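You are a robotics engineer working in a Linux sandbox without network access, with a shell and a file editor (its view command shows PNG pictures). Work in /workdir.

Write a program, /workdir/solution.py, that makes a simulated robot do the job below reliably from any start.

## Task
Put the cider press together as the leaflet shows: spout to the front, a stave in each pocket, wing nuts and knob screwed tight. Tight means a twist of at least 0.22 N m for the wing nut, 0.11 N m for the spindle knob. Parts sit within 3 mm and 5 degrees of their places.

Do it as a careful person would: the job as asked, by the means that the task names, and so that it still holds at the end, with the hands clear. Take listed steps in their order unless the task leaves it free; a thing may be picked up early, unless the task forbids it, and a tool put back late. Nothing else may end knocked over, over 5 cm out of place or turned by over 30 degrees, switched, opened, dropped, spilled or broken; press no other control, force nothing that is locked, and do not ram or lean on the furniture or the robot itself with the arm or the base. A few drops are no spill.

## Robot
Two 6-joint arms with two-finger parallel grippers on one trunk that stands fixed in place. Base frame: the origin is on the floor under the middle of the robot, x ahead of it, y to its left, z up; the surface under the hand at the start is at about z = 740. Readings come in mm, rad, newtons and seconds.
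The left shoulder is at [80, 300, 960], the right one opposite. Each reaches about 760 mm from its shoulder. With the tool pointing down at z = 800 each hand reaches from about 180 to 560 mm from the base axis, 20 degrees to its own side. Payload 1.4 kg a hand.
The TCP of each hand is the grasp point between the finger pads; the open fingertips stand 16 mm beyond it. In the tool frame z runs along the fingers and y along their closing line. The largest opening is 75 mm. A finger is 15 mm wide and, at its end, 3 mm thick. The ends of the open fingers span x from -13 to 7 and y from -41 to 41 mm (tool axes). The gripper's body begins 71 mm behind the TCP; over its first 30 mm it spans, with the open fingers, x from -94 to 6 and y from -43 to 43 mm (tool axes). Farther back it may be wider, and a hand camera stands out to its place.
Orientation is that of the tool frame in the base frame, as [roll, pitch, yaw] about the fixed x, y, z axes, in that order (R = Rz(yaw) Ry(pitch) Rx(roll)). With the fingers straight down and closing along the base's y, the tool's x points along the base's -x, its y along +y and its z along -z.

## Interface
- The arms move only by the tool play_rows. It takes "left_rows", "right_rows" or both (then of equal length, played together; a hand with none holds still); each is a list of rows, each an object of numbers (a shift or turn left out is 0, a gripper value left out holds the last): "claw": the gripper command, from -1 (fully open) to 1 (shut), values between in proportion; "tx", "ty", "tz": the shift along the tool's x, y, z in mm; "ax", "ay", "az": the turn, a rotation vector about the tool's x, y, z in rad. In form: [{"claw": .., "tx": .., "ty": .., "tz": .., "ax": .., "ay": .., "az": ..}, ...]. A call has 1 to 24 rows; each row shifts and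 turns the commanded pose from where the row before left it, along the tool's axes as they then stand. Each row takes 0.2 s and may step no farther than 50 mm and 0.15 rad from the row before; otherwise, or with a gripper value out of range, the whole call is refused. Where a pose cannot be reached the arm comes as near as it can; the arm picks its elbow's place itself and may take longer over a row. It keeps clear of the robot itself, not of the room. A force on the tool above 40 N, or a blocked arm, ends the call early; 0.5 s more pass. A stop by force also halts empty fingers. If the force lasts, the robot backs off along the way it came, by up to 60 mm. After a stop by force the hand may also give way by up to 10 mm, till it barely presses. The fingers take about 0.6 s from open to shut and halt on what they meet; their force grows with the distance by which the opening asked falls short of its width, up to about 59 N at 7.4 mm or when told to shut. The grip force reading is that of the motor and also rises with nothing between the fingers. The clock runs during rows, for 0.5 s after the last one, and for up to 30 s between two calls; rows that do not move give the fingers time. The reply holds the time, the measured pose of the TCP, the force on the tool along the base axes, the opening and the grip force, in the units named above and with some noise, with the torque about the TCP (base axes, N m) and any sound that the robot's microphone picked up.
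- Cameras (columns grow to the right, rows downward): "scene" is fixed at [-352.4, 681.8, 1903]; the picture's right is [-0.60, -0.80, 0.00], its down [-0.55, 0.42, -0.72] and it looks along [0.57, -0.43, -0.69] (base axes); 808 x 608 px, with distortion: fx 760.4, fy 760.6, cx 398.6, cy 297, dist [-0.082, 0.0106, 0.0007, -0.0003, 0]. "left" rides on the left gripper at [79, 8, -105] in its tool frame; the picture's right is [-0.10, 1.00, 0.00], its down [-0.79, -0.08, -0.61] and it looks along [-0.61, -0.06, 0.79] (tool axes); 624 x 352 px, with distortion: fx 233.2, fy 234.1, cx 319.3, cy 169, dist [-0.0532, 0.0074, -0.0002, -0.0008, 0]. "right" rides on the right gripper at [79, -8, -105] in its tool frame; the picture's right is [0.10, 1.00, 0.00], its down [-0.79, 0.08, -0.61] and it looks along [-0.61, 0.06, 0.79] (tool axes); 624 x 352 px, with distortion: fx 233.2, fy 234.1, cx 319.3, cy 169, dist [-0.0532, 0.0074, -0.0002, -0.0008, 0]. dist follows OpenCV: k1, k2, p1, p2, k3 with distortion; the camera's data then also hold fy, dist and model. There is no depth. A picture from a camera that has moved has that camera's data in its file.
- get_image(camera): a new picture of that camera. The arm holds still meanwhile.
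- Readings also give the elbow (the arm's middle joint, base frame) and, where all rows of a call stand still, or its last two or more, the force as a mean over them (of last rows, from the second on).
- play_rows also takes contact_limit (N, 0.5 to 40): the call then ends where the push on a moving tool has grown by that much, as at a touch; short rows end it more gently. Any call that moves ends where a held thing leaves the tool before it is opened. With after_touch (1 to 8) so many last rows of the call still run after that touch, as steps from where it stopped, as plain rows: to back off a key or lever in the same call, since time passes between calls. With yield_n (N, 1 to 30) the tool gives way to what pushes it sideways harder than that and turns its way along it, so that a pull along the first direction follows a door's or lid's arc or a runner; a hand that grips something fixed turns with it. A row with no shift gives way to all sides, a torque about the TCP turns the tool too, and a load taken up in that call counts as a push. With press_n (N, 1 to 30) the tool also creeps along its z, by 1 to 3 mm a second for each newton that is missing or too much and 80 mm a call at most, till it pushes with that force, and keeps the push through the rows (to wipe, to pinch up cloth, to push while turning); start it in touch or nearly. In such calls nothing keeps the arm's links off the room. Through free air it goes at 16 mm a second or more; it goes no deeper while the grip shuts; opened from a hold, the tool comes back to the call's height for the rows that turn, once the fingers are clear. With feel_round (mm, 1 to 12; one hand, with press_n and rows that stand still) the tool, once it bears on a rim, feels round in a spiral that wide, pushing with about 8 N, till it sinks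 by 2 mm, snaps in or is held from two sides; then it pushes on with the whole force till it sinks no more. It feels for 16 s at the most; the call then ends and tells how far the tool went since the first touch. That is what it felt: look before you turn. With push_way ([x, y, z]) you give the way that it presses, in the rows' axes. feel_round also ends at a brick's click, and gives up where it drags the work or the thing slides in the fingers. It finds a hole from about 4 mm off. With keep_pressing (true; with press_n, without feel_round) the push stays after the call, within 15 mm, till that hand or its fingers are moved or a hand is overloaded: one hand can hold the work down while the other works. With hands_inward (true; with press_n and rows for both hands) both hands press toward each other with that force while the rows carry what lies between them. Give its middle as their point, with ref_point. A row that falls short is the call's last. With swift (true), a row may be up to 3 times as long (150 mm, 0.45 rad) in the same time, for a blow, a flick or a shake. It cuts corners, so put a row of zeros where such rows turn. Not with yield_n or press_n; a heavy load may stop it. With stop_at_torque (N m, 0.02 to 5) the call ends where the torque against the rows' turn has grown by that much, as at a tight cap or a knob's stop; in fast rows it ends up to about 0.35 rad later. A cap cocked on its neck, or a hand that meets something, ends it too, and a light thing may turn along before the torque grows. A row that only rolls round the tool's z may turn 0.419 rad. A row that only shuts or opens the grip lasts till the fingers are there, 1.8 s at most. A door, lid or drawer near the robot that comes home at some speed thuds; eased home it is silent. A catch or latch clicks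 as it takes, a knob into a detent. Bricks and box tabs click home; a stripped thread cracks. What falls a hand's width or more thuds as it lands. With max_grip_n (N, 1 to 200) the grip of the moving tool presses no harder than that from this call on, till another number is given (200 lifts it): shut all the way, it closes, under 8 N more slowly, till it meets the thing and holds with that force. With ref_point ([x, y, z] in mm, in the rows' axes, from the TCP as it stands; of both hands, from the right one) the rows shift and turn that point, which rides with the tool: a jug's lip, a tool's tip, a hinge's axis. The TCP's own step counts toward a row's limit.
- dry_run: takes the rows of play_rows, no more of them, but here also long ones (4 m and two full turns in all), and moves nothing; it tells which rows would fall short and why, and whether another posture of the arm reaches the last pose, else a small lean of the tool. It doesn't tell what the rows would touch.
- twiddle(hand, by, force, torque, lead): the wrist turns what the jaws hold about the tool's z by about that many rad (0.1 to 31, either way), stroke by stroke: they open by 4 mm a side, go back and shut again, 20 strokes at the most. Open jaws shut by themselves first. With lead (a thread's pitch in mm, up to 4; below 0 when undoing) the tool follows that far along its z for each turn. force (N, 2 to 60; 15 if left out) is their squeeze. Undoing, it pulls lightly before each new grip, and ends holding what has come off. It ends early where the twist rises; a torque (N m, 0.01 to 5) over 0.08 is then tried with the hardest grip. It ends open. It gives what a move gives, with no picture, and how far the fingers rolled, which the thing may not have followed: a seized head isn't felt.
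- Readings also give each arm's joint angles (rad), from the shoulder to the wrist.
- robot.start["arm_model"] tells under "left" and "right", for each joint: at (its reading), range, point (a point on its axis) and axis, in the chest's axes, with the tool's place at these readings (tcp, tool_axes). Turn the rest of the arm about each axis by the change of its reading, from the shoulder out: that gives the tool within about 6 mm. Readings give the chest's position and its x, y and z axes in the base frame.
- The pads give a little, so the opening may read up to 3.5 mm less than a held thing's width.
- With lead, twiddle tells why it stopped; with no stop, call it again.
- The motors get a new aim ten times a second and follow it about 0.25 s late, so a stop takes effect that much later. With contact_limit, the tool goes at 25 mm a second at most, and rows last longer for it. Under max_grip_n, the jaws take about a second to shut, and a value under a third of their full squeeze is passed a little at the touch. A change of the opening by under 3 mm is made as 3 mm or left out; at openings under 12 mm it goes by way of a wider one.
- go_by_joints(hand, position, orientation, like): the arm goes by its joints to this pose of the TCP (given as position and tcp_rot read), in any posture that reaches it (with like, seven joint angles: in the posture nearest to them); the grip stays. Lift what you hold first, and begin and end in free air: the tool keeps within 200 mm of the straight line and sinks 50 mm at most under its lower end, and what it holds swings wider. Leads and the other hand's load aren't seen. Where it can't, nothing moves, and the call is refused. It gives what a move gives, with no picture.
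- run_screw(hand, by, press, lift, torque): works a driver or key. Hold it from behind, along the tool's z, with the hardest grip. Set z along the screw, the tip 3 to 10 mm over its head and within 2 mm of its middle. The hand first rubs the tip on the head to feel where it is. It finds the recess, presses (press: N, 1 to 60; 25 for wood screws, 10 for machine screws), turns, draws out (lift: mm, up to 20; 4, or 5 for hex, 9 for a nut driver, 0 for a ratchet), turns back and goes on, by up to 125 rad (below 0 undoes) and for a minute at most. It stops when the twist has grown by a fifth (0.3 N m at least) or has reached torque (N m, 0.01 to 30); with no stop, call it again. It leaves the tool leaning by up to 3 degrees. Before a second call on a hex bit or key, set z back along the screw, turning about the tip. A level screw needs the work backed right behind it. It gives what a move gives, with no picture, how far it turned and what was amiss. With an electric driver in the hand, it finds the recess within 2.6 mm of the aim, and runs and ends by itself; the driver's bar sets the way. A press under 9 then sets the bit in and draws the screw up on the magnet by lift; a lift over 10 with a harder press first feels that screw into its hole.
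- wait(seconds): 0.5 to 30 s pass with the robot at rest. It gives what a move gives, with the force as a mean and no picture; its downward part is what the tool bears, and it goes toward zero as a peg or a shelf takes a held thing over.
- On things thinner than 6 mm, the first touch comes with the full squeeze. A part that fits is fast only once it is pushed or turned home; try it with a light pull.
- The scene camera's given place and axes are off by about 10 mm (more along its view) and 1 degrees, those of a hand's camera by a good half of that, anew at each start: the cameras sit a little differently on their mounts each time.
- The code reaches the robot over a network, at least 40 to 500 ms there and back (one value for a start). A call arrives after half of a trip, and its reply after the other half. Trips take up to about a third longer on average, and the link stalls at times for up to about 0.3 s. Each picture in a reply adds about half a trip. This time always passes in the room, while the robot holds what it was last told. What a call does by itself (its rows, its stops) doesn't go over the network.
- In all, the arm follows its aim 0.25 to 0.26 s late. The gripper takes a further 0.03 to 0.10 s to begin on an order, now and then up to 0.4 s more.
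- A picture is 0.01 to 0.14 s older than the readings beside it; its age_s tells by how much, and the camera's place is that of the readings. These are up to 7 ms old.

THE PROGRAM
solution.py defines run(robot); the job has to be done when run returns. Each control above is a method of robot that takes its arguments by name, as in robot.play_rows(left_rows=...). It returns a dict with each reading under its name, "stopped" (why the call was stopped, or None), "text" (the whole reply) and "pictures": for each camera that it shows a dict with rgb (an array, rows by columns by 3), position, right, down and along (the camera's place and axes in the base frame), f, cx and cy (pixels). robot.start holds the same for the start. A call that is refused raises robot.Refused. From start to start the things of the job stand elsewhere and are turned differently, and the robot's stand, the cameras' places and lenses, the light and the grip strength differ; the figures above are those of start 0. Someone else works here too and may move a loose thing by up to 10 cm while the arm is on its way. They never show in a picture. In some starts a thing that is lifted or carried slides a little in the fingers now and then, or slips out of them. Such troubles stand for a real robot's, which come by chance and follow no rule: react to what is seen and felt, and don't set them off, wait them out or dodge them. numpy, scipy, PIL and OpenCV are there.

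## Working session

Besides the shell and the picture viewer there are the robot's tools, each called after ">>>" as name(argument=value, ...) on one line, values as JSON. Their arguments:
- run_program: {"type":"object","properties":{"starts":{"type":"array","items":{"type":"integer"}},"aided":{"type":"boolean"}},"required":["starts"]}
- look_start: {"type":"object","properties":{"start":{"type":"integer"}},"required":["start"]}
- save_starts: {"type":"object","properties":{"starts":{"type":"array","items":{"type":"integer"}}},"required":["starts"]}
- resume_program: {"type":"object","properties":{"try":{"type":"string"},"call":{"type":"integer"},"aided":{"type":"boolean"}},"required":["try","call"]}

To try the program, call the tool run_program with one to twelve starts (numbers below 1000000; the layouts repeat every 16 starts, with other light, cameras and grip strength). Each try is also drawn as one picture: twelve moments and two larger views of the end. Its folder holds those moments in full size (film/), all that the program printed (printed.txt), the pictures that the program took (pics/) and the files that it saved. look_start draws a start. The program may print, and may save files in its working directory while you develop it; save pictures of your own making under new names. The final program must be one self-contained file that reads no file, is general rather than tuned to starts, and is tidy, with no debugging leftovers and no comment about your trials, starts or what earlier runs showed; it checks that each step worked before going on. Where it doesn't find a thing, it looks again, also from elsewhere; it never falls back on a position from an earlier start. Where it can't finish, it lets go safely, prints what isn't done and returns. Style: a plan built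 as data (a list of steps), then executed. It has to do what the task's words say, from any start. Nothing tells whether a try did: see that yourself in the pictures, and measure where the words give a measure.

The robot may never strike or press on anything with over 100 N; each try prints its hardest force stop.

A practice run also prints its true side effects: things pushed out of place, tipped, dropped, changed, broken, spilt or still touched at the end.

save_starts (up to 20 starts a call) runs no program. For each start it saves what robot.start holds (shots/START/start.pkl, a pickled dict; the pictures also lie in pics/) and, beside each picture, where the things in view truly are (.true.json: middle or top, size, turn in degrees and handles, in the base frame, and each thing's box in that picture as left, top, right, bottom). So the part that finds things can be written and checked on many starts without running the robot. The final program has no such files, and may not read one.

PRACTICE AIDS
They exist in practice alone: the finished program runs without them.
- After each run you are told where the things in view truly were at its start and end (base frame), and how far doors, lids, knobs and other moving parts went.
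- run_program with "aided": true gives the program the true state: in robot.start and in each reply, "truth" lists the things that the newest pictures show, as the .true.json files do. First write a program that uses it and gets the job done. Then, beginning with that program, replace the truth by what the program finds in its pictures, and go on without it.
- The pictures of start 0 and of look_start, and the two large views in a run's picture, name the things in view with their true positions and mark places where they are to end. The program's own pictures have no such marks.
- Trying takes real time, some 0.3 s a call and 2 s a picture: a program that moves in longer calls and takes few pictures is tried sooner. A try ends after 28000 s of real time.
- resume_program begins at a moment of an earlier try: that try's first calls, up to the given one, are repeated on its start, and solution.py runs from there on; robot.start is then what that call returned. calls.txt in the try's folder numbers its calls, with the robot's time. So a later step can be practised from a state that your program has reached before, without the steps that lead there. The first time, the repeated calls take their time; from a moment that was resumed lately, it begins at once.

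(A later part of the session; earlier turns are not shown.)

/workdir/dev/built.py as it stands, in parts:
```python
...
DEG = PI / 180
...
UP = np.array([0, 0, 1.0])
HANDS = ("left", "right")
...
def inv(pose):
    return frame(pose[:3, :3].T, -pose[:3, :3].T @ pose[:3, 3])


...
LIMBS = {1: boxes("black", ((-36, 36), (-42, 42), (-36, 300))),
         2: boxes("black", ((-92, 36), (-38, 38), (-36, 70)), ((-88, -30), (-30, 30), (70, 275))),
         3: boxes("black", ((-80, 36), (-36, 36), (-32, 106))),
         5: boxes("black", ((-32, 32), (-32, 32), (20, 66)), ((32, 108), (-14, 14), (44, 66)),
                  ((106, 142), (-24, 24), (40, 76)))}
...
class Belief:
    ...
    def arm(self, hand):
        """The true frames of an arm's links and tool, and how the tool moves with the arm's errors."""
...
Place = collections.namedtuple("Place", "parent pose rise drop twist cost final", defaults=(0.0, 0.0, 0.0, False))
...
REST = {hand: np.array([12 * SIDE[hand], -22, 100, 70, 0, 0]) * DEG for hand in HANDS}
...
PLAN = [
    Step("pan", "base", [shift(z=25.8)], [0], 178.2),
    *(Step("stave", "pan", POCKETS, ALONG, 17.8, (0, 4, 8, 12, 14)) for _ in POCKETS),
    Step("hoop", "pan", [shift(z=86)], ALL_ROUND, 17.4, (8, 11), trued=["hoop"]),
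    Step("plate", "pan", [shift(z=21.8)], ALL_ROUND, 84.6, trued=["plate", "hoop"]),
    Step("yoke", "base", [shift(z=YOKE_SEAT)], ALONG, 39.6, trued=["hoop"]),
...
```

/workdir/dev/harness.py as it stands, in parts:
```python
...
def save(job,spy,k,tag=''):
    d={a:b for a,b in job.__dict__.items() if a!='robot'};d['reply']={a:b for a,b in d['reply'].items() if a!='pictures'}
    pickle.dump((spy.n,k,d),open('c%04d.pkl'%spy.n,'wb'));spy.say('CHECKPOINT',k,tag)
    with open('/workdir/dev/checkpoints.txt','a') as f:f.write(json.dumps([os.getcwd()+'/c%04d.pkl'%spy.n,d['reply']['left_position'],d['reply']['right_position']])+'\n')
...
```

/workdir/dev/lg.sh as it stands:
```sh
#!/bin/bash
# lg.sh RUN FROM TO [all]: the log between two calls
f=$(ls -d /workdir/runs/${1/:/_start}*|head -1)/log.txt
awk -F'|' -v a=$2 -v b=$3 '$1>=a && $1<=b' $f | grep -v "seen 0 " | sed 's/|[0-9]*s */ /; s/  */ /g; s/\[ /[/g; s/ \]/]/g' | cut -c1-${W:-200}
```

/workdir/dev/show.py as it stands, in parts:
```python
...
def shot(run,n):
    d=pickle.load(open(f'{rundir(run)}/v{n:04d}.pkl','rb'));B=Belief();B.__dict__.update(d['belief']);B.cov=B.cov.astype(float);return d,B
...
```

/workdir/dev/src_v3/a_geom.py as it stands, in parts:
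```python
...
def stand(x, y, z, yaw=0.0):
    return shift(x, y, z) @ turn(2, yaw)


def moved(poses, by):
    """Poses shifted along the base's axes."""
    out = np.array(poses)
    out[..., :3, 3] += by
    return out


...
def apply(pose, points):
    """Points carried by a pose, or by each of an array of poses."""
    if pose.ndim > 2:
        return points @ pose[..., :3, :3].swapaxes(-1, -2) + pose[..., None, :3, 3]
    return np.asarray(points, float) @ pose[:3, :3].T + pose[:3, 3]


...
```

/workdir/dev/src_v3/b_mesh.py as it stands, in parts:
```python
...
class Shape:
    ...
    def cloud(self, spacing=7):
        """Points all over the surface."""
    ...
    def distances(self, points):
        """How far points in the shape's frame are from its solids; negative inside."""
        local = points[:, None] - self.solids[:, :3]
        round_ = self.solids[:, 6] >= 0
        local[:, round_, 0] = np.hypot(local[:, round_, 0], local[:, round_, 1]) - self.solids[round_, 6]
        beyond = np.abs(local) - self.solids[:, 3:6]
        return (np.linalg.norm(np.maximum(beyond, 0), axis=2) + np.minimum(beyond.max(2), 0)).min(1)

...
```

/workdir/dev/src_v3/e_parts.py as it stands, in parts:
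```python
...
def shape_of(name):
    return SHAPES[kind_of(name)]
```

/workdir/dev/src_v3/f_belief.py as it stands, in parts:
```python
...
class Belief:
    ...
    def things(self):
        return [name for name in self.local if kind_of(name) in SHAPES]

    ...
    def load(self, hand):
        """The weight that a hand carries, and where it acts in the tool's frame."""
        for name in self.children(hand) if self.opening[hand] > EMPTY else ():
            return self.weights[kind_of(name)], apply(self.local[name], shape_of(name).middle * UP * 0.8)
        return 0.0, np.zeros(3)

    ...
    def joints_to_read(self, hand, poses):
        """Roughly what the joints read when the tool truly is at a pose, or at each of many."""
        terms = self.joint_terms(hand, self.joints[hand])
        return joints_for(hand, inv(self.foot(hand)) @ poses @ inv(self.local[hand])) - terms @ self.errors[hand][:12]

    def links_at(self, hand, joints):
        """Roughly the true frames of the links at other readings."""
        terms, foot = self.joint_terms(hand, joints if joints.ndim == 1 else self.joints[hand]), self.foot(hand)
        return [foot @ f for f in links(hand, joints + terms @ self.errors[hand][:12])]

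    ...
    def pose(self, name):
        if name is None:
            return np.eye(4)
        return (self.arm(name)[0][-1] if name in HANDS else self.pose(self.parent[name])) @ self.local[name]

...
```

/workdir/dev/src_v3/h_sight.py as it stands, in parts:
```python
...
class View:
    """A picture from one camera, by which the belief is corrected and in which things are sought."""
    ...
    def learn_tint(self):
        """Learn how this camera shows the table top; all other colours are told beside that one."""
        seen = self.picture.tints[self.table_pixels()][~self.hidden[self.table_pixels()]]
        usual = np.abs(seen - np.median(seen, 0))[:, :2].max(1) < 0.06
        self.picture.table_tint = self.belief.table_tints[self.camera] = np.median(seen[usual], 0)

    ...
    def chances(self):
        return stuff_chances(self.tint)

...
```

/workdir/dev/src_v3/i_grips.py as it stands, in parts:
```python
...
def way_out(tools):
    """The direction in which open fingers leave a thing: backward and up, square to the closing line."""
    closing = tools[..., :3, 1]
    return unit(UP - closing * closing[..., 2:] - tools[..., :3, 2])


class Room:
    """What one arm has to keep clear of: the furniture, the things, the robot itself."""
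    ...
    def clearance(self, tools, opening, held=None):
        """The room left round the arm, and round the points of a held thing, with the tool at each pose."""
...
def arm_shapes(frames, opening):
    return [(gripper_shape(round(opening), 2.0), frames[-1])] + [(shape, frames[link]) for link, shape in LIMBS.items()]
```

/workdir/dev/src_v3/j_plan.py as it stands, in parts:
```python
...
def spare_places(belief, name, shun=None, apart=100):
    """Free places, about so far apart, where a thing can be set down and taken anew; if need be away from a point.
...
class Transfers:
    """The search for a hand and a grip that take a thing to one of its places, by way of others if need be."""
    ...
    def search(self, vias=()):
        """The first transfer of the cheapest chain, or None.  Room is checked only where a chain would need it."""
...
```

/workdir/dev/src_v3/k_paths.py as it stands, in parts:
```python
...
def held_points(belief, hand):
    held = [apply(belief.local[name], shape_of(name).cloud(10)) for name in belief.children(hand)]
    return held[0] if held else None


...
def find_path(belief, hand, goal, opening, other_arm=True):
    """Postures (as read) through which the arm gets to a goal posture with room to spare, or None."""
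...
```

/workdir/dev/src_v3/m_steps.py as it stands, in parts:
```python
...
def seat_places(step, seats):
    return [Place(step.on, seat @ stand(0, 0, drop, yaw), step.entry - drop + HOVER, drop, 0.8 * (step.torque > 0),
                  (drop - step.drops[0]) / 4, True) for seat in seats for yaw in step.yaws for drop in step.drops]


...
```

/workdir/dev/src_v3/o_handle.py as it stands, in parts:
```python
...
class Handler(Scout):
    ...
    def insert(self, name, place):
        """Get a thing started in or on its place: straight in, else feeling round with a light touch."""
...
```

```bash
cd /workdir; W=190 dev/lg.sh 051:132 535 562 
```

```text
535 play 5 r [561.6 -221.9 1025.] F[-2.4 0.1 -0.7] T[-0.04, 0.02, 0.01] w75.1
535 lag [-0. -0.1 -0.1 0.2 0.2 -0.3] sag [0.1 0.1 -0. -0.1 0.1 -0.1]
536 R base ok sup 0.71 seen 165 sur 3 [-0.2 0.7 -0.3] [0.1 0.1 -0.2]
536 R pan NO sup 0.39 seen 232 sur 2 [-0.1 -0.1 0.2] [-0. -0.1 0.2]
536 R yoke ok sup 0.67 seen 206 sur 2 [-0.2 0.3 -0.3] [-0. -0. 0.1]
536 R plate ok sup 0.59 seen 78 sur 3 [0.5 -0.9 -0.2] [-0.4 -0.2 -0.1]
536 R hoop ok sup 0.72 seen 247 sur 2 [1.2 -0.9 0.6] [-0.1 0.1 0.3]
536 TRUED hoop [-1. -0.1 112.3] [-1. 0.7 86.5] yaw 31.0
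537 wait 0 {'seconds': 0.5} l [531.5 -33.5 933.5] F[1.4 -1.4 -0.4] T[0.0, 0.0, 0.02] w59.8 r [561.7 -221.8 1025.] F[-1.9 -0.9 -1.8] T[0.03, 0.01, -0.03] w75.1
537 CHECKPOINT 12 
537 FETCH yoke right w 26.8 tilt 50 at [685. -49.8 749.6]
538 play 24 l [308.5 344.8 1089.8] F[1. -0.2 1.5] T[-0.02, -0.02, 0.03] w59.8
539 play 2 l [293.4 349.6 1089.2] F[-0.9 0.2 -1.1] T[-0.01, 0.03, 0.01] w59.8
539 lag [-0.4 0.3 0.1 0.2 -0.6 -0.4] sag [-0.2 0.4 -0.5 0.5 -0.3 -0.5]
539 travel right
540 play 13 r [661.5 -74.3 866.3] F[-3.5 -1.2 0.4] T[0.0, 0.03, -0.03] w41.1
541 play 3 r [663.8 -73.7 871.] F[-3.7 0.8 -0.2] T[0.02, 0.0, -0.02] w41.1
541 lag [-0. 0.2 0.2 0.1 0. 0.] sag [0.1 0.6 -0.9 0.3 -0.2 -0.1]
542 R base ok sup 0.63 seen 117 sur 3 [0.7 -0.3 0.] [-0.1 0. 0.1]
542 R plate ok sup 0.59 seen 50 sur 4 [-0.6 0.3 -0.] [-0.2 0.4 -1.]
542 R stave 6 NO sup 0.53 seen 156 sur 43 [-0.2 2.5 -0.6] [0.4 1.1 -2.2]
542 R stave 7 ok sup 0.55 seen 107 sur 6 [0.7 -1.2 -0.1] [1. 0. 2.8]
542 R yoke ok sup 0.68 seen 474 sur 1 [0. -0.3 -0.1] [0. -0. 0.2]
543 play 6 r [673.6 -63.5 842.5] F[-7.7 -1.7 -0.2] T[0.0, -0.08, 0.03] w41.1
544 R base NO sup 0.20 seen 47 sur 19 [1.1 1.2 0.1] [-0. 0. -0.5]
544 R stave 6 NO sup 0.56 seen 256 sur 56 [0.9 3.7 -0.1] [-0.2 0.8 -2.9]
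544 R stave 1 ok sup 0.48 seen 166 sur 14 [2. 0. -0.2] [0. -0.2 4.]
544 R pan NO sup 0.45 seen 365 sur 38 [1.5 2.1 -0.2] [0.1 -0. 0.3]
544 R hoop ok sup 0.56 seen 156 sur 6 [-1.1 1.2 0.2] [-0.1 0.4 0.1]
544 R yoke ok sup 0.68 seen 557 sur 4 [1. 0.4 0.2] [-0.2 0.3 -0.4]
545 play 6 r [683.4 -52.8 835.4] F[-32. -9.4 11.] T[-0.11, -0.1, -0.06] w41.1
546 play 4 r [676.9 -53.4 809.3] F[12.2 2.8 -3.4] T[0.02, 0.1, 0.0] w41.1 stopped in row 3 (right hand): the force on the tool passed its limit at 40 N (the readings are from after the stop)
547 play 5 r [678.9 -53.2 819.9] F[7. 2.6 -1.9] T[0.05, -0.08, 0.05] w41.1 stopped in row 4 (right hand): the force on the tool passed its limit at 40 N (the readings are from after the stop
548 play 5 r [677. -51.1 821.5] F[4.5 0.4 6.5] T[-0.1, -0.14, 0.02] w41.1
549 play 4 r [677. -51.1 821.5] F[4.7 1.2 5.9] T[-0.1, -0.06, -0.01] w41.1
550 play 4 r [676.9 -52.3 821.5] F[-9. -0.8 3.] T[0.05, -0.13, 0.08] w41.1
551 play 4 r [677.2 -53.5 820.5] F[-22.7 -5.9 6.] T[0.02, -0.2, -0.08] w41.1
552 play 4 r [677.1 -54.3 820.3] F[-26.9 -7.3 6.5] T[-0.05, -0.2, -0.04] w41.1
553 play 4 r [677. -54.3 820.3] F[-28.5 -6.7 7.] T[-0.08, -0.19, -0.06] w41.1
554 play 4 r [677.7 -54. 820.7] F[-17.6 -4.4 5.5] T[0.02, -0.21, 0.01] w41.1
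555 play 1 r [678.9 -55.3 814.6] F[11.8 2.3 -4.1] T[0.12, -0.01, 0.0] w25.5 stopped in row 1 (right hand): the force on the tool passed its limit at 40 N (the readings are from after the sto
556 play 5 r [683. -51.1 837.9] F[11.1 2. -2.4] T[0.03, 0.09, 0.01] w25.5 stopped in row 4 (right hand): the force on the tool passed its limit at 40 N (the readings are from after the stop)
557 R base NO sup 0.22 seen 102 sur 34 [4.2 0.3 -0.4] [-0.1 -0.2 -0.1]
557 R stave 6 ok sup 0.61 seen 82 sur 14 [3.3 3.9 -0.] [-0.6 0.6 -0.8]
557 R stave 1 ok sup 0.71 seen 119 sur 18 [1.3 -0. 0.] [0. -0.5 3.8]
557 R yoke NO sup 0.37 seen 394 sur 13 [-6.9 -1. -2.3] [-1.9 7.7 -2.2]
557 R yoke NO sup 0.37 seen 394 sur 13 [-6.9 -1. -2.3] [-1.9 7.7 -2.2]
557 hold yoke right False [-9.2 -4. -5.2] [0.8 1.1 0.8]
557 MISHAP no grip takes the yoke to its place
558 play 5 r [673.8 -54.8 832.7] F[6.5 0.4 0.6] T[-0.04, 0.0, -0.05] w25.5
559 play 4 r [667.9 -57.9 828.] F[9.1 0.7 0.1] T[-0.11, 0.05, -0.04] w25.5
560 R base ok sup 0.65 seen 30 sur 0 [0.2 0.1 0.] [0. -0. -0.]
560 R stave 6 ok sup 0.47 seen 237 sur 24 [-5.1 3.1 0.2] [-0.2 -0.4 -4.1]
560 R yoke NO sup 0.35 seen 513 sur 19 [-2. 2.7 0.] [-4.3 -5.2 -4.9]
560 R yoke NO sup 0.35 seen 513 sur 19 [-2. 2.7 0.] [-4.3 -5.2 -4.9]
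560 hold yoke right False [-9.4 -4. -5.] [0.8 1.1 0.8]
560 MISHAP no grip takes the yoke to its place
561 play 4 r [658.4 -57.9 824.6] F[-4.5 -1.4 0.5] T[-0.02, -0.11, 0.02] w25.5 stopped in row 4 (right hand): the force on the tool passed its limit at 40 N (the readings are from after the s
562 R base ok sup 0.72 seen 31 sur 6 [-0.7 -0.5 -0.3] [-0.1 0. 0.3]
562 R stave 7 NO sup 0.21 seen 188 sur 13 [0.7 -0.6 -0.2] [0.7 -0. 0.3]
562 R stave 6 ok sup 0.50 seen 214 sur 15 [-1.4 2. -0.3] [0. -0.3 -0.6]
562 R yoke NO sup 0.35 seen 526 sur 13 [7.4 -5. 0.5] [-5. -4.2 -7.]
562 R yoke NO sup 0.35 seen 526 sur 13 [7.4 -5. 0.5] [-5. -4.2 -7.]
562 hold yoke right False [-9.3 -3.9 -5.1] [0.8 1.1 0.8]
562 MISHAP no grip takes the yoke to its place
```

```bash
cd /workdir; python dev/show.py 051:132 542 544 557 562; ls runs/051_start132/film
```

```text
00_0s.png
01_48s.png
02_96s.png
03_151s.png
04_220s.png
05_306s.png
06_448s.png
07_585s.png
08_803s.png
09_1129s.png
10_1257s.png
11_1440s.png
```

View /workdir/view/a.png

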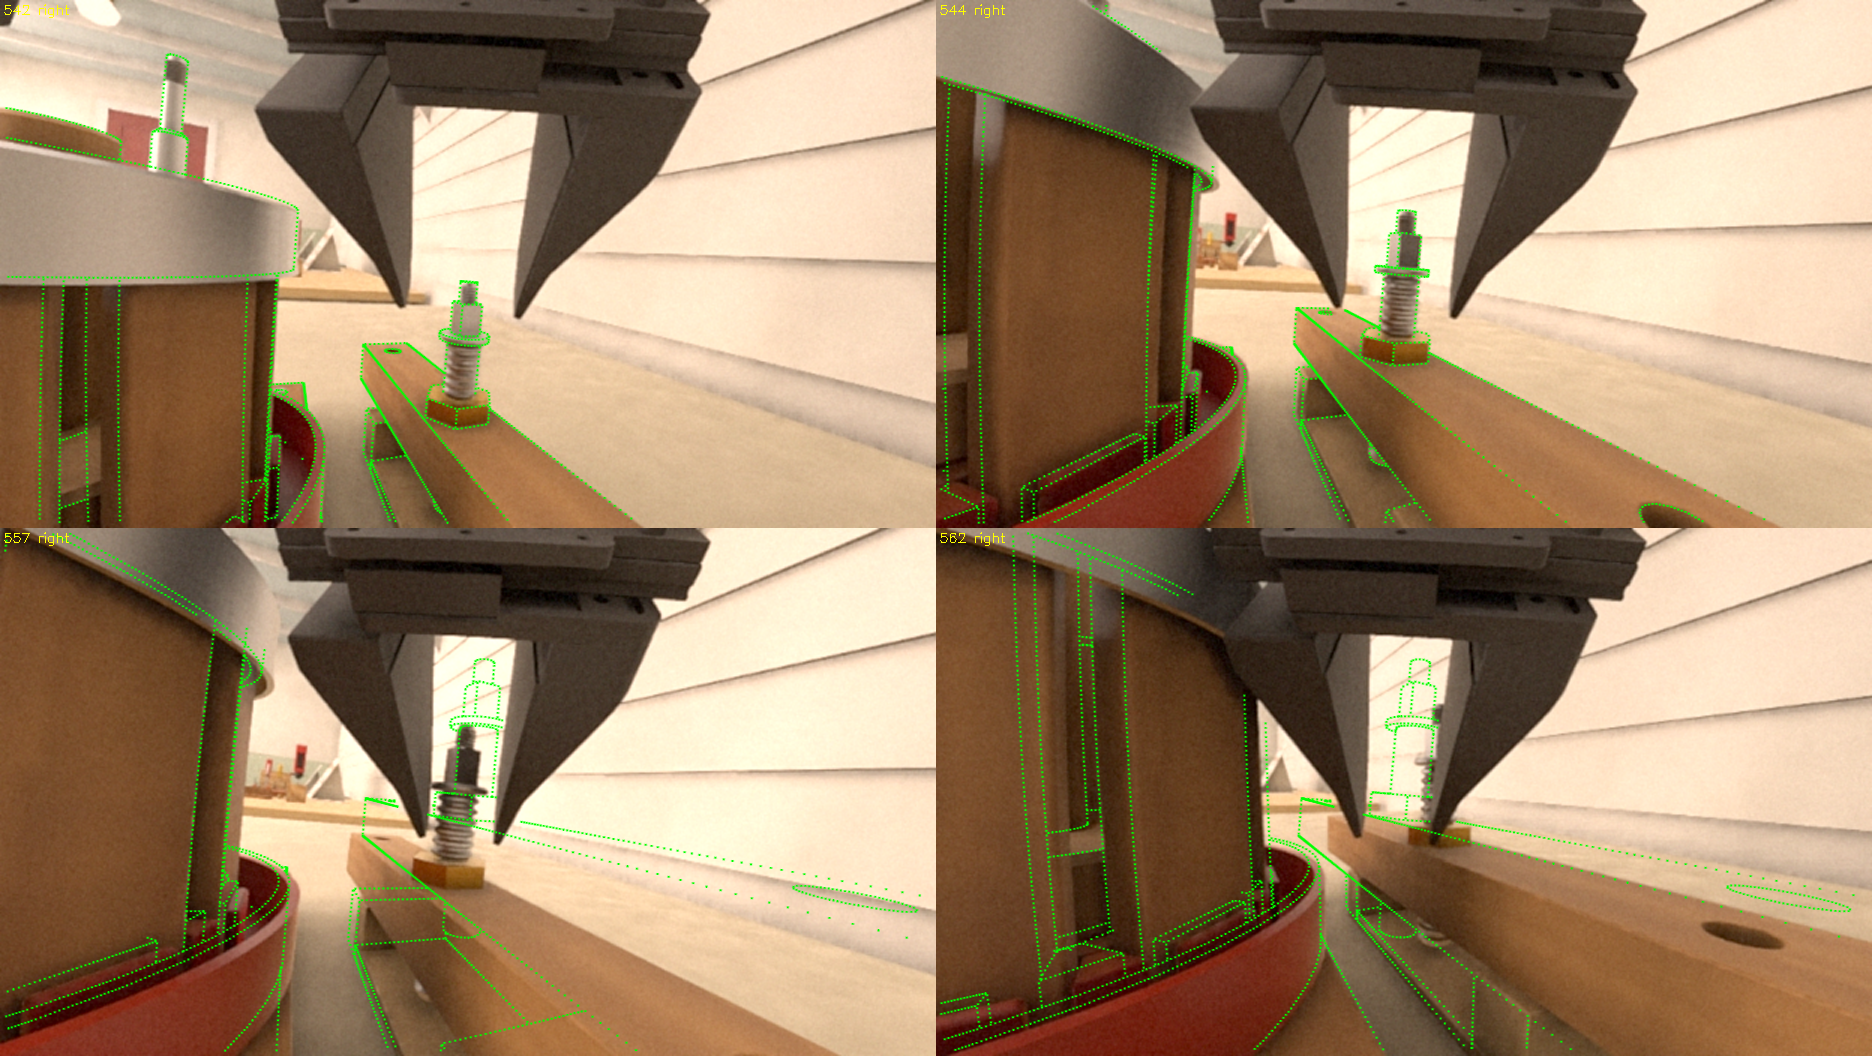

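```bash
cd /workdir; cat > dev/t70.py <<'E'
import sys;sys.path.insert(0,'/workdir/dev')
from show import *
np.set_printoptions(precision=1,suppress=True,linewidth=170)
run=sys.argv[1];hand=sys.argv[2]
for n in map(int,sys.argv[3:]):
    d,B=shot(run,n);fr=B.arm(hand)[0]
    print(n,'joints',B.joints[hand]/DEG,'tool',B.pose(hand)[:3,3],'z',B.pose(hand)[:3,2].round(2).tolist(),'x',B.pose(hand)[:3,0].round(2).tolist())
    for nm,(s,p) in zip(['grip',*LIMBS],arm_shapes(fr,B.opening[hand])):
        P=apply(p,s.cloud(7));out=[]
        for t in B.things():
            if B.parent[t]==hand:continue
            dd=shape_of(t).distances(apply(inv(B.pose(t)),P));k=dd.argmin()
            out.append((round(dd[k],1),t,P[k],apply(inv(p),P[k])))
        out.sort(key=lambda o:o[0]);print('  ',nm,*['%s %s %s local%s;'%o for o in out[:2]])
E
python dev/t70.py 051:132 right 542 544 557 560 562; python -c "
from PIL import Image
im=Image.open('/workdir/runs/051_start132/film/11_1440s.png');print(im.size)"
```

```text
542 joints [ 13.6  65.5  41.   29.4 -35.8 -32.1] tool [668.9 -73.6 854.7] z [0.38, 0.67, -0.64] x [-0.31, -0.56, -0.77]
   grip 8.0 hoop [607.7 -88.4 879.3] local[  8.3  45.7 -49. ]; 15.0 stave 6 [613.9 -84.7 874.1] local[  8.3  42.1 -40.9];
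   1 201.5 base [ 367.7 -194.9 1045.9] local[ 36.   27.6 300. ]; 234.3 hoop [ 364.2 -180.9 1045.9] local[ 36.  42. 300.];
   2 65.2 base [ 570.1 -144.2 1018.8] local[-30.   27.1 258.5]; 145.5 hoop [ 582.4 -141.1 1015. ] local[-30.   27.1 271.7];
   3 36.0 base [ 576.8 -143.3  982.3] local[36.  26.4 60. ]; 79.4 hoop [ 603.2 -126.9  947.1] local[ 36.  36. 106.];
   5 34.3 base [ 584.4 -173.7  874.6] local[110.8  24.   54.4]; 51.5 hoop [ 592.7 -159.3  860.8] local[110.8  24.   76. ];
544 joints [ 14.3  73.1  32.5  30.2 -35.6 -31.3] tool [677.1 -65.  825.9] z [0.38, 0.67, -0.64] x [-0.31, -0.56, -0.77]
   grip 5.6 hoop [609.6 -87.1 871.9] local[ -1.7  48.  -70. ]; 7.2 yoke [668.7 -42.6 823.5] local[-7.9 18.5 13.1];
   1 180.2 base [ 376.2 -196.6 1006.7] local[ 36.   20.8 300. ]; 201.1 hoop [ 370.7 -176.1 1006.7] local[ 36.  42. 300.];
   2 40.4 base [ 566.  -146.9  994.4] local[-30.   20.3 241.9]; 116.8 hoop [ 591.9 -133.1  986.4] local[-30.   27.1 271.7];
   3 25.9 base [ 568.4 -146.7  976.8] local[36.  20.  29.3]; 53.1 hoop [ 612.2 -118.8  918.2] local[ 36.  36. 106.];
   5 34.2 pan [ 591.4 -167.9  808.2] local[142.  24.  76.]; 36.6 hoop [ 616.1 -108.   901.3] local[29.2 32.  66. ];
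557 joints [ 15.   77.8  25.6  30.  -35.8 -31.3] tool [683.5 -53.4 818.3] z [0.39, 0.68, -0.62] x [-0.28, -0.55, -0.79]
   grip 6.6 hoop [612.6 -84.1 873.9] local[ -7.1  46.  -83.1]; 9.6 stave 1 [620.7 -70.1 861.2] local[ -7.1  46.  -62.6];
   1 175.5 base [ 377.3 -199.8  981.6] local[ 36.   13.2 300. ]; 185.2 hoop [ 369.5 -172.1  981.5] local[ 36.  42. 300.];
   2 28.7 base [ 563.1 -147.2  983.4] local[-30.   13.5 235.3]; 104.4 hoop [ 593.4 -124.6  974.8] local[-30.   27.1 271.7];
   3 19.5 base [ 568.3 -145.7  968.9] local[36.  13.6 23.2]; 42.3 hoop [ 616.  -109.3  907.6] local[ 36.  36. 106.];
   5 27.4 hoop [620.3 -98.3 891. ] local[29.2 32.  66. ]; 31.3 base [ 600.1 -157.7  796.4] local[142.  24.  76.];
560 joints [ 14.9  77.9  25.   35.7 -35.6 -31.2] tool [666.3 -58.3 809. ] z [0.34, 0.66, -0.67] x [-0.35, -0.57, -0.74]
   grip -1.4 stave 6 [605.5 -77.1 852.9] local[ -0.7  46.  -62.6]; -1.3 hoop [600.8 -87.  871.3] local[ -7.1  46.  -83.1];
   1 176.3 base [ 377.5 -199.7  980.9] local[ 36.   13.2 300. ]; 185.4 hoop [ 369.7 -171.9  980.8] local[ 36.  42. 300.];
   2 29.8 base [ 563.5 -146.6  984.7] local[-30.   13.5 235.3]; 105.9 hoop [ 593.9 -123.9  976.5] local[-30.   27.1 271.7];
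   3 17.4 base [ 568.5 -145.2  966.7] local[36.  13.6 29.3]; 37.6 hoop [ 607.  -111.2  905.5] local[ 36.  36. 106.];
   5 18.1 pan [ 581.4 -162.7  797.3] local[142.  24.  76.]; 20.4 hoop [ 610.  -100.8  888.1] local[29.2 32.  66. ];
562 joints [ 14.6  77.6  25.8  37.3 -37.9 -31.6] tool [657.7 -58.3 806. ] z [0.29, 0.68, -0.67] x [-0.36, -0.57, -0.74]
   grip -2.4 stave 6 [601.5 -75.4 856.8] local[ -7.1  46.  -62.6]; -1.3 hoop [590.8 -98.3 871. ] local[ -0.7  46.  -90.8];
   1 176.1 base [ 378.7 -201.1  982.4] local[ 36.   13.2 300. ]; 186.2 hoop [ 371.  -173.3  982.3] local[ 36.  42. 300.];
   2 28.8 base [ 564.6 -149.   983.6] local[-30.   13.5 235.3]; 105.1 hoop [ 595.  -126.5  975. ] local[-30.   27.1 271.7];
   3 16.0 base [ 568.2 -148.   965.8] local[36.  13.6 29.3]; 36.0 hoop [ 604.6 -114.8  902.9] local[ 36.  36. 106.];
   5 11.9 pan [ 574.7 -164.2  796. ] local[142.  24.  76.]; 18.2 hoop [ 605.5 -103.2  886.7] local[29.2 32.  66. ];
(640, 400)
```

View /workdir/runs/051_start132/film/11_1440s.png

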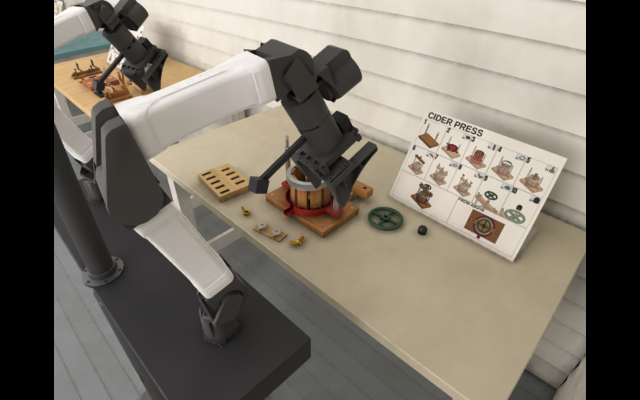

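```bash
cd /workdir; cat > dev/t71.py <<'E'
import sys;sys.path.insert(0,'/workdir/dev')
from show import *
import time
np.set_printoptions(precision=1,suppress=True,linewidth=170)
def why(B,hand,joints,opening,other=True):
    room=Room(B,hand,(),other);tool=B.links_at(hand,joints)[-1]@B.local[hand];held=held_points(B,hand)
    its=room.items;names=['table','back','right','trunk']+[n for n in B.things() if B.parent[n]!=hand]+['o-grip','o1','o2','o3','o5']
    out=[]
    for nm,it in zip(names,its):
        room.items=[it];out.append((round(room.clearance(tool[None],opening,held)[0],1),nm))
    return sorted(out)[:3]
if __name__=='__main__':
  d,B=shot('051:135',35)
  print({h:B.joints[h]/DEG for h in HANDS},[B.pose(h)[:3,3] for h in HANDS])
  t=Transfers(B,'pan',seat_places(PLAN[0],PLAN[0].seats)).search(spare_places(B,'pan'))
  pose=B.pose('pan')@t.grip.pose;goal=B.joints_to_read(t.hand,moved(pose,50*way_out(pose)));print(t.hand,t.cost,goal/DEG)
  print('start',why(B,'left',B.joints['left'],t.grip.opening),'goal',why(B,'left',goal,t.grip.opening))
  for o in (True,False):
    t0=time.time();p=find_path(B,'left',goal,t.grip.opening,o);print(o,p if p is None else p/DEG,time.time()-t0)
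  print('right',why(B,'right',B.joints['right'],75),why(B,'right',REST['right'],75),find_path(B,'right',REST['right'],75))
  d,B=shot('051:135',164)
  print({h:B.joints[h]/DEG for h in HANDS},[B.pose(h)[:3,3] for h in HANDS])
  place=Place('pan',stand(9.7,55.1,3.2,-100*DEG),26.8)
  tool=moved(B.pose('pan')@place.pose@inv(B.local['stave 3']),42*UP);goal=B.joints_to_read('left',tool)
  print(goal/DEG,'start',why(B,'left',B.joints['left'],31),'goal',why(B,'left',goal,31))
  for o in (True,False):
    t0=time.time();p=find_path(B,'left',goal,31,o);print(o,p if p is None else p/DEG,time.time()-t0)
  print('right',why(B,'right',B.joints['right'],75),why(B,'right',REST['right'],75),find_path(B,'right',REST['right'],75))
E
OMP_NUM_THREADS=1 python dev/t71.py
```

```text
{'left': array([-6.7, 62.4, 44.6, 65.6, 37.6, 82.3]), 'right': array([28.5,  9. , 87.7, 71.7, -1.4, -6.5])} [array([574.6, 178.8, 834.8]), array([ 336.3, -156.3, 1003.3])]
left 19.3024503659397 [-54.8  72.8  31.8  62.8  43.5  77.4]
start [(np.float64(0.6), 'yoke'), (np.float64(28.0), 'back'), (np.float64(28.0), 'base')] goal [(np.float64(-38.5), 'o-grip'), (np.float64(16.0), 'right'), (np.float64(17.1), 'o5')]
True None 0.007542610168457031
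False [[ -6.7  62.4  44.6  65.6  37.6  82.3]
 [ -6.7  35.8  43.7  84.4  37.6  82.3]
 [-54.8  72.8  31.8  62.8  43.5  77.4]] 0.5082957744598389
right [(np.float64(-72.6), 'right'), (np.float64(28.0), 'back'), (np.float64(28.0), 'base')] [(np.float64(-111.9), 'right'), (np.float64(28.0), 'back'), (np.float64(28.0), 'base')] None
{'left': array([ 32.3,  10.2, 119.8,  50.6,   1.9, -57.5]), 'right': array([44.3, 28.4, 67.1, 28.6, 17.6,  1.9])} [array([310.3, 405.2, 869.3]), array([ 500.2,   50.4, 1042.4])]
[-22.9  32.2  80.4  66.7  -5.8  78.9] start [(np.float64(6.0), 'rack'), (np.float64(22.1), 'stave 2'), (np.float64(28.0), 'back')] goal [(np.float64(-28.5), 'o-grip'), (np.float64(8.1), 'o5'), (np.float64(20.8), 'pan')]
True None 0.00841069221496582
False [[ 32.3  10.2 119.8  50.6   1.9 -57.5]
 [ 32.1   4.5 102.5  73.5   1.9 -57.7]
 [-22.8  -5.3  86.6  76.1  -5.8  79. ]
 [-22.9  32.2  80.4  66.7  -5.8  78.9]] 3.3034615516662598
right [(np.float64(-3.1), 'right'), (np.float64(28.0), 'back'), (np.float64(28.0), 'base')] [(np.float64(-111.9), 'right'), (np.float64(28.0), 'back'), (np.float64(28.0), 'base')] None
```

```bash
cd /workdir; cat > dev/t72.py <<'E'
import sys;sys.path.insert(0,'/workdir/dev')
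from show import *
for r in sorted(glob.glob('/workdir/runs/0[45]*_start*')):
    f=glob.glob(r+'/v0006.pkl')
    if f:
        d=pickle.load(open(f[0],'rb'));s=int(r.split('start')[1]);print(r[-12:],s%16,d['belief']['table'].round().tolist())
E
python dev/t72.py | sort -k2 -n; sed -n '/def find_table/,/^    def [a-z_]*(self/p' src/h_sight.py; ls runs/051_start135/pics | head -5
```

```text
040_start101 5 [[350.0, 1060.0], [-590.0, 800.0]]
045_start117 5 [[390.0, 1100.0], [-610.0, 770.0]]
040_start103 7 [[250.0, 970.0], [-520.0, 900.0]]
045_start124 12 [[270.0, 980.0], [-650.0, 730.0]]
051_start140 12 [[280.0, 1000.0], [-640.0, 750.0]]
045_start125 13 [[310.0, 1020.0], [-630.0, 740.0]]
051_start141 13 [[320.0, 1040.0], [-570.0, 780.0]]
040_start110 14 [[240.0, 950.0], [-510.0, 830.0]]
045_start126 14 [[240.0, 960.0], [-560.0, 820.0]]
    def find_table(self):
        """Learn how far the table top reaches."""
        grid, pixels, shown = self.ground(((100, 1300), (-1000, 1100)), TABLE, 10)
        top = cv2.morphologyEx(((sample(self.chances[0], pixels) > 0.5) & shown).astype(np.uint8), cv2.MORPH_OPEN,
                               np.ones((4, 4)))
        _, labels, stats, _ = cv2.connectedComponentsWithStats(top)
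        inner = np.unique(labels[(np.abs(grid[..., :2] - (550, 50)) < (200, 450)).all(2)])
        points = grid[np.isin(labels, inner[inner > 0])]
        self.belief.table = np.percentile(points[:, :2], (0.3, 99.7), axis=0).T

    def over_table(self):
000_left.json
000_left.png
000_right.json
000_right.png
000_scene.json
```

```bash
cd /workdir; cat > dev/t72.py <<'E'
import sys;sys.path.insert(0,'/workdir/dev')
from show import *
o=[]
for r in sorted(glob.glob('/workdir/runs/0[2345]*_start*')):
    f=glob.glob(r+'/v0006.pkl')
    if f:
        d=pickle.load(open(f[0],'rb'));s=int(r.split('start')[1]);o.append((s%16,s,d['belief']['table'].round().astype(int).ravel().tolist()))
for k in range(16):print(k,*[(b,c) for a,b,c in o if a==k])
E
python dev/t72.py; python - <<'E'
import sys;sys.path.insert(0,'/workdir/dev')
from show import *
from PIL import Image
ims=[]
for r in ('051:135','040:103'):
    d,B=shot(r,4);v=View(B,'scene',d['pic']);v.learn_tint()
    ims.append(np.hstack([d['pic']['rgb'],np.dstack([np.clip(v.chances[0]*255,0,255).astype('u1')]*3)]))
Image.fromarray(np.vstack(ims)).save('/workdir/view/a.png')
E
```

```text
0
1
2
3
4
5 (101, [350, 1060, -590, 800]) (117, [390, 1100, -610, 770])
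6
7 (7, [250, 990, -500, 942]) (23, [240, 960, -550, 840]) (103, [250, 970, -520, 900])
8
9
10
11
12 (124, [270, 980, -650, 730]) (140, [280, 1000, -640, 750])
13 (125, [310, 1020, -630, 740]) (141, [320, 1040, -570, 780])
14 (30, [250, 960, -520, 870]) (110, [240, 950, -510, 830]) (126, [240, 960, -560, 820])
15Traceback (most recent call last):
  File "<stdin>", line 6, in <module>
  File "/workdir/dev/show.py", line 8, in shot
    d=pickle.load(open(f'{rundir(run)}/v{n:04d}.pkl','rb'));B=Belief();B.__dict__.update(d['belief']);B.cov=B.cov.astype(float);return d,B
                  ~~~~^^^^^^^^^^^^^^^^^^^^^^^^^^^^^^^^^^^^
FileNotFoundError: [Errno 2] No such file or directory: '/workdir/runs/051_start135/v0004.pkl'
```

View /workdir/view/a.png

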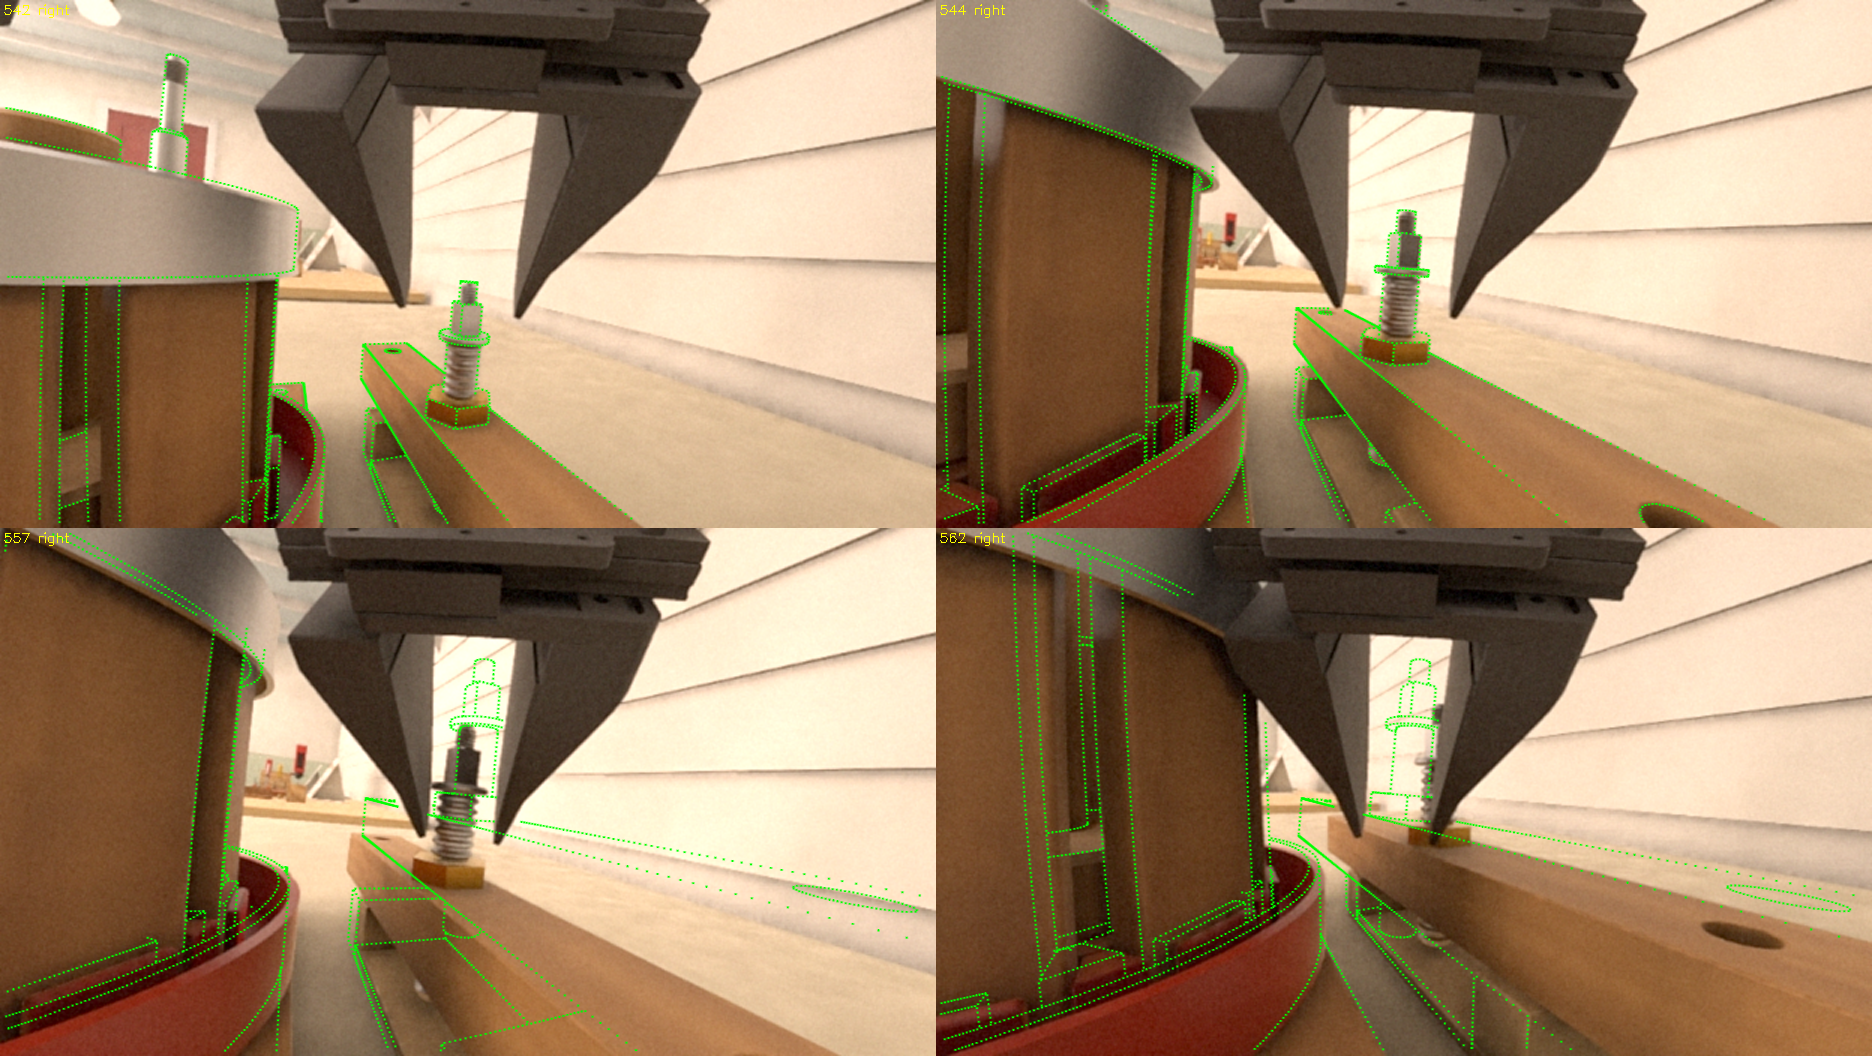

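```bash
cd /workdir; python - <<'E'
import sys;sys.path.insert(0,'/workdir/dev')
from show import *
from PIL import Image
for r in sorted(glob.glob('/workdir/runs/0[45]*_start*')):
    f=sorted(glob.glob(r+'/v00[01]*.pkl'))
    if len(f)>3:
        d=pickle.load(open(f[2],'rb'));s=int(r.split('start')[1]);print(s%16,s,d['belief']['table'].round().astype(int).ravel().tolist(),end=' | ')
f=sorted(glob.glob('/workdir/runs/051_start135/v00[01]*.pkl'))[0];n=int(f[-8:-4])
d,B=shot('051:135',n);v=View(B,'scene',d['pic']);v.learn_tint()
Image.fromarray(np.hstack([d['pic']['rgb'],np.dstack([np.clip(v.chances[0]*255,0,255).astype('u1')]*3)])).save('/workdir/view/a.png')
E
```

```text
4 100 [320, 1020, -670, 690] | 5 101 [350, 1060, -590, 800] | 6 102 [280, 1000, -630, 800] | 7 103 [250, 970, -520, 900] | 11 107 [230, 930, -680, 700] | 14 110 [240, 950, -510, 830] | 15 111 [290, 1000, -650, 760] | 3 99 [230, 930, -710, 660] | 2 114 [270, 980, -620, 760] | 4 116 [310, 1054, -730, 700] | 5 117 [390, 1100, -610, 770] | 7 119 [250, 970, -560, 810] | 8 120 [290, 990, -600, 770] | 9 121 [340, 1070, -660, 770] | 12 124 [270, 980, -650, 730] | 13 125 [310, 1020, -630, 740] | 14 126 [240, 960, -560, 820] | 1 129 [230, 980, -810, 620] | 4 132 [340, 1090, -740, 680] | 5 133 [350, 1040, -550, 760] | 7 135 [230, 970, -260, 840] | 12 140 [280, 1000, -640, 750] | 13 141 [320, 1040, -570, 780] | 15 143 [250, 940, -670, 710] | 0 144 [250, 970, -646, 700] | 1 145 [260, 970, -680, 720] | 
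```

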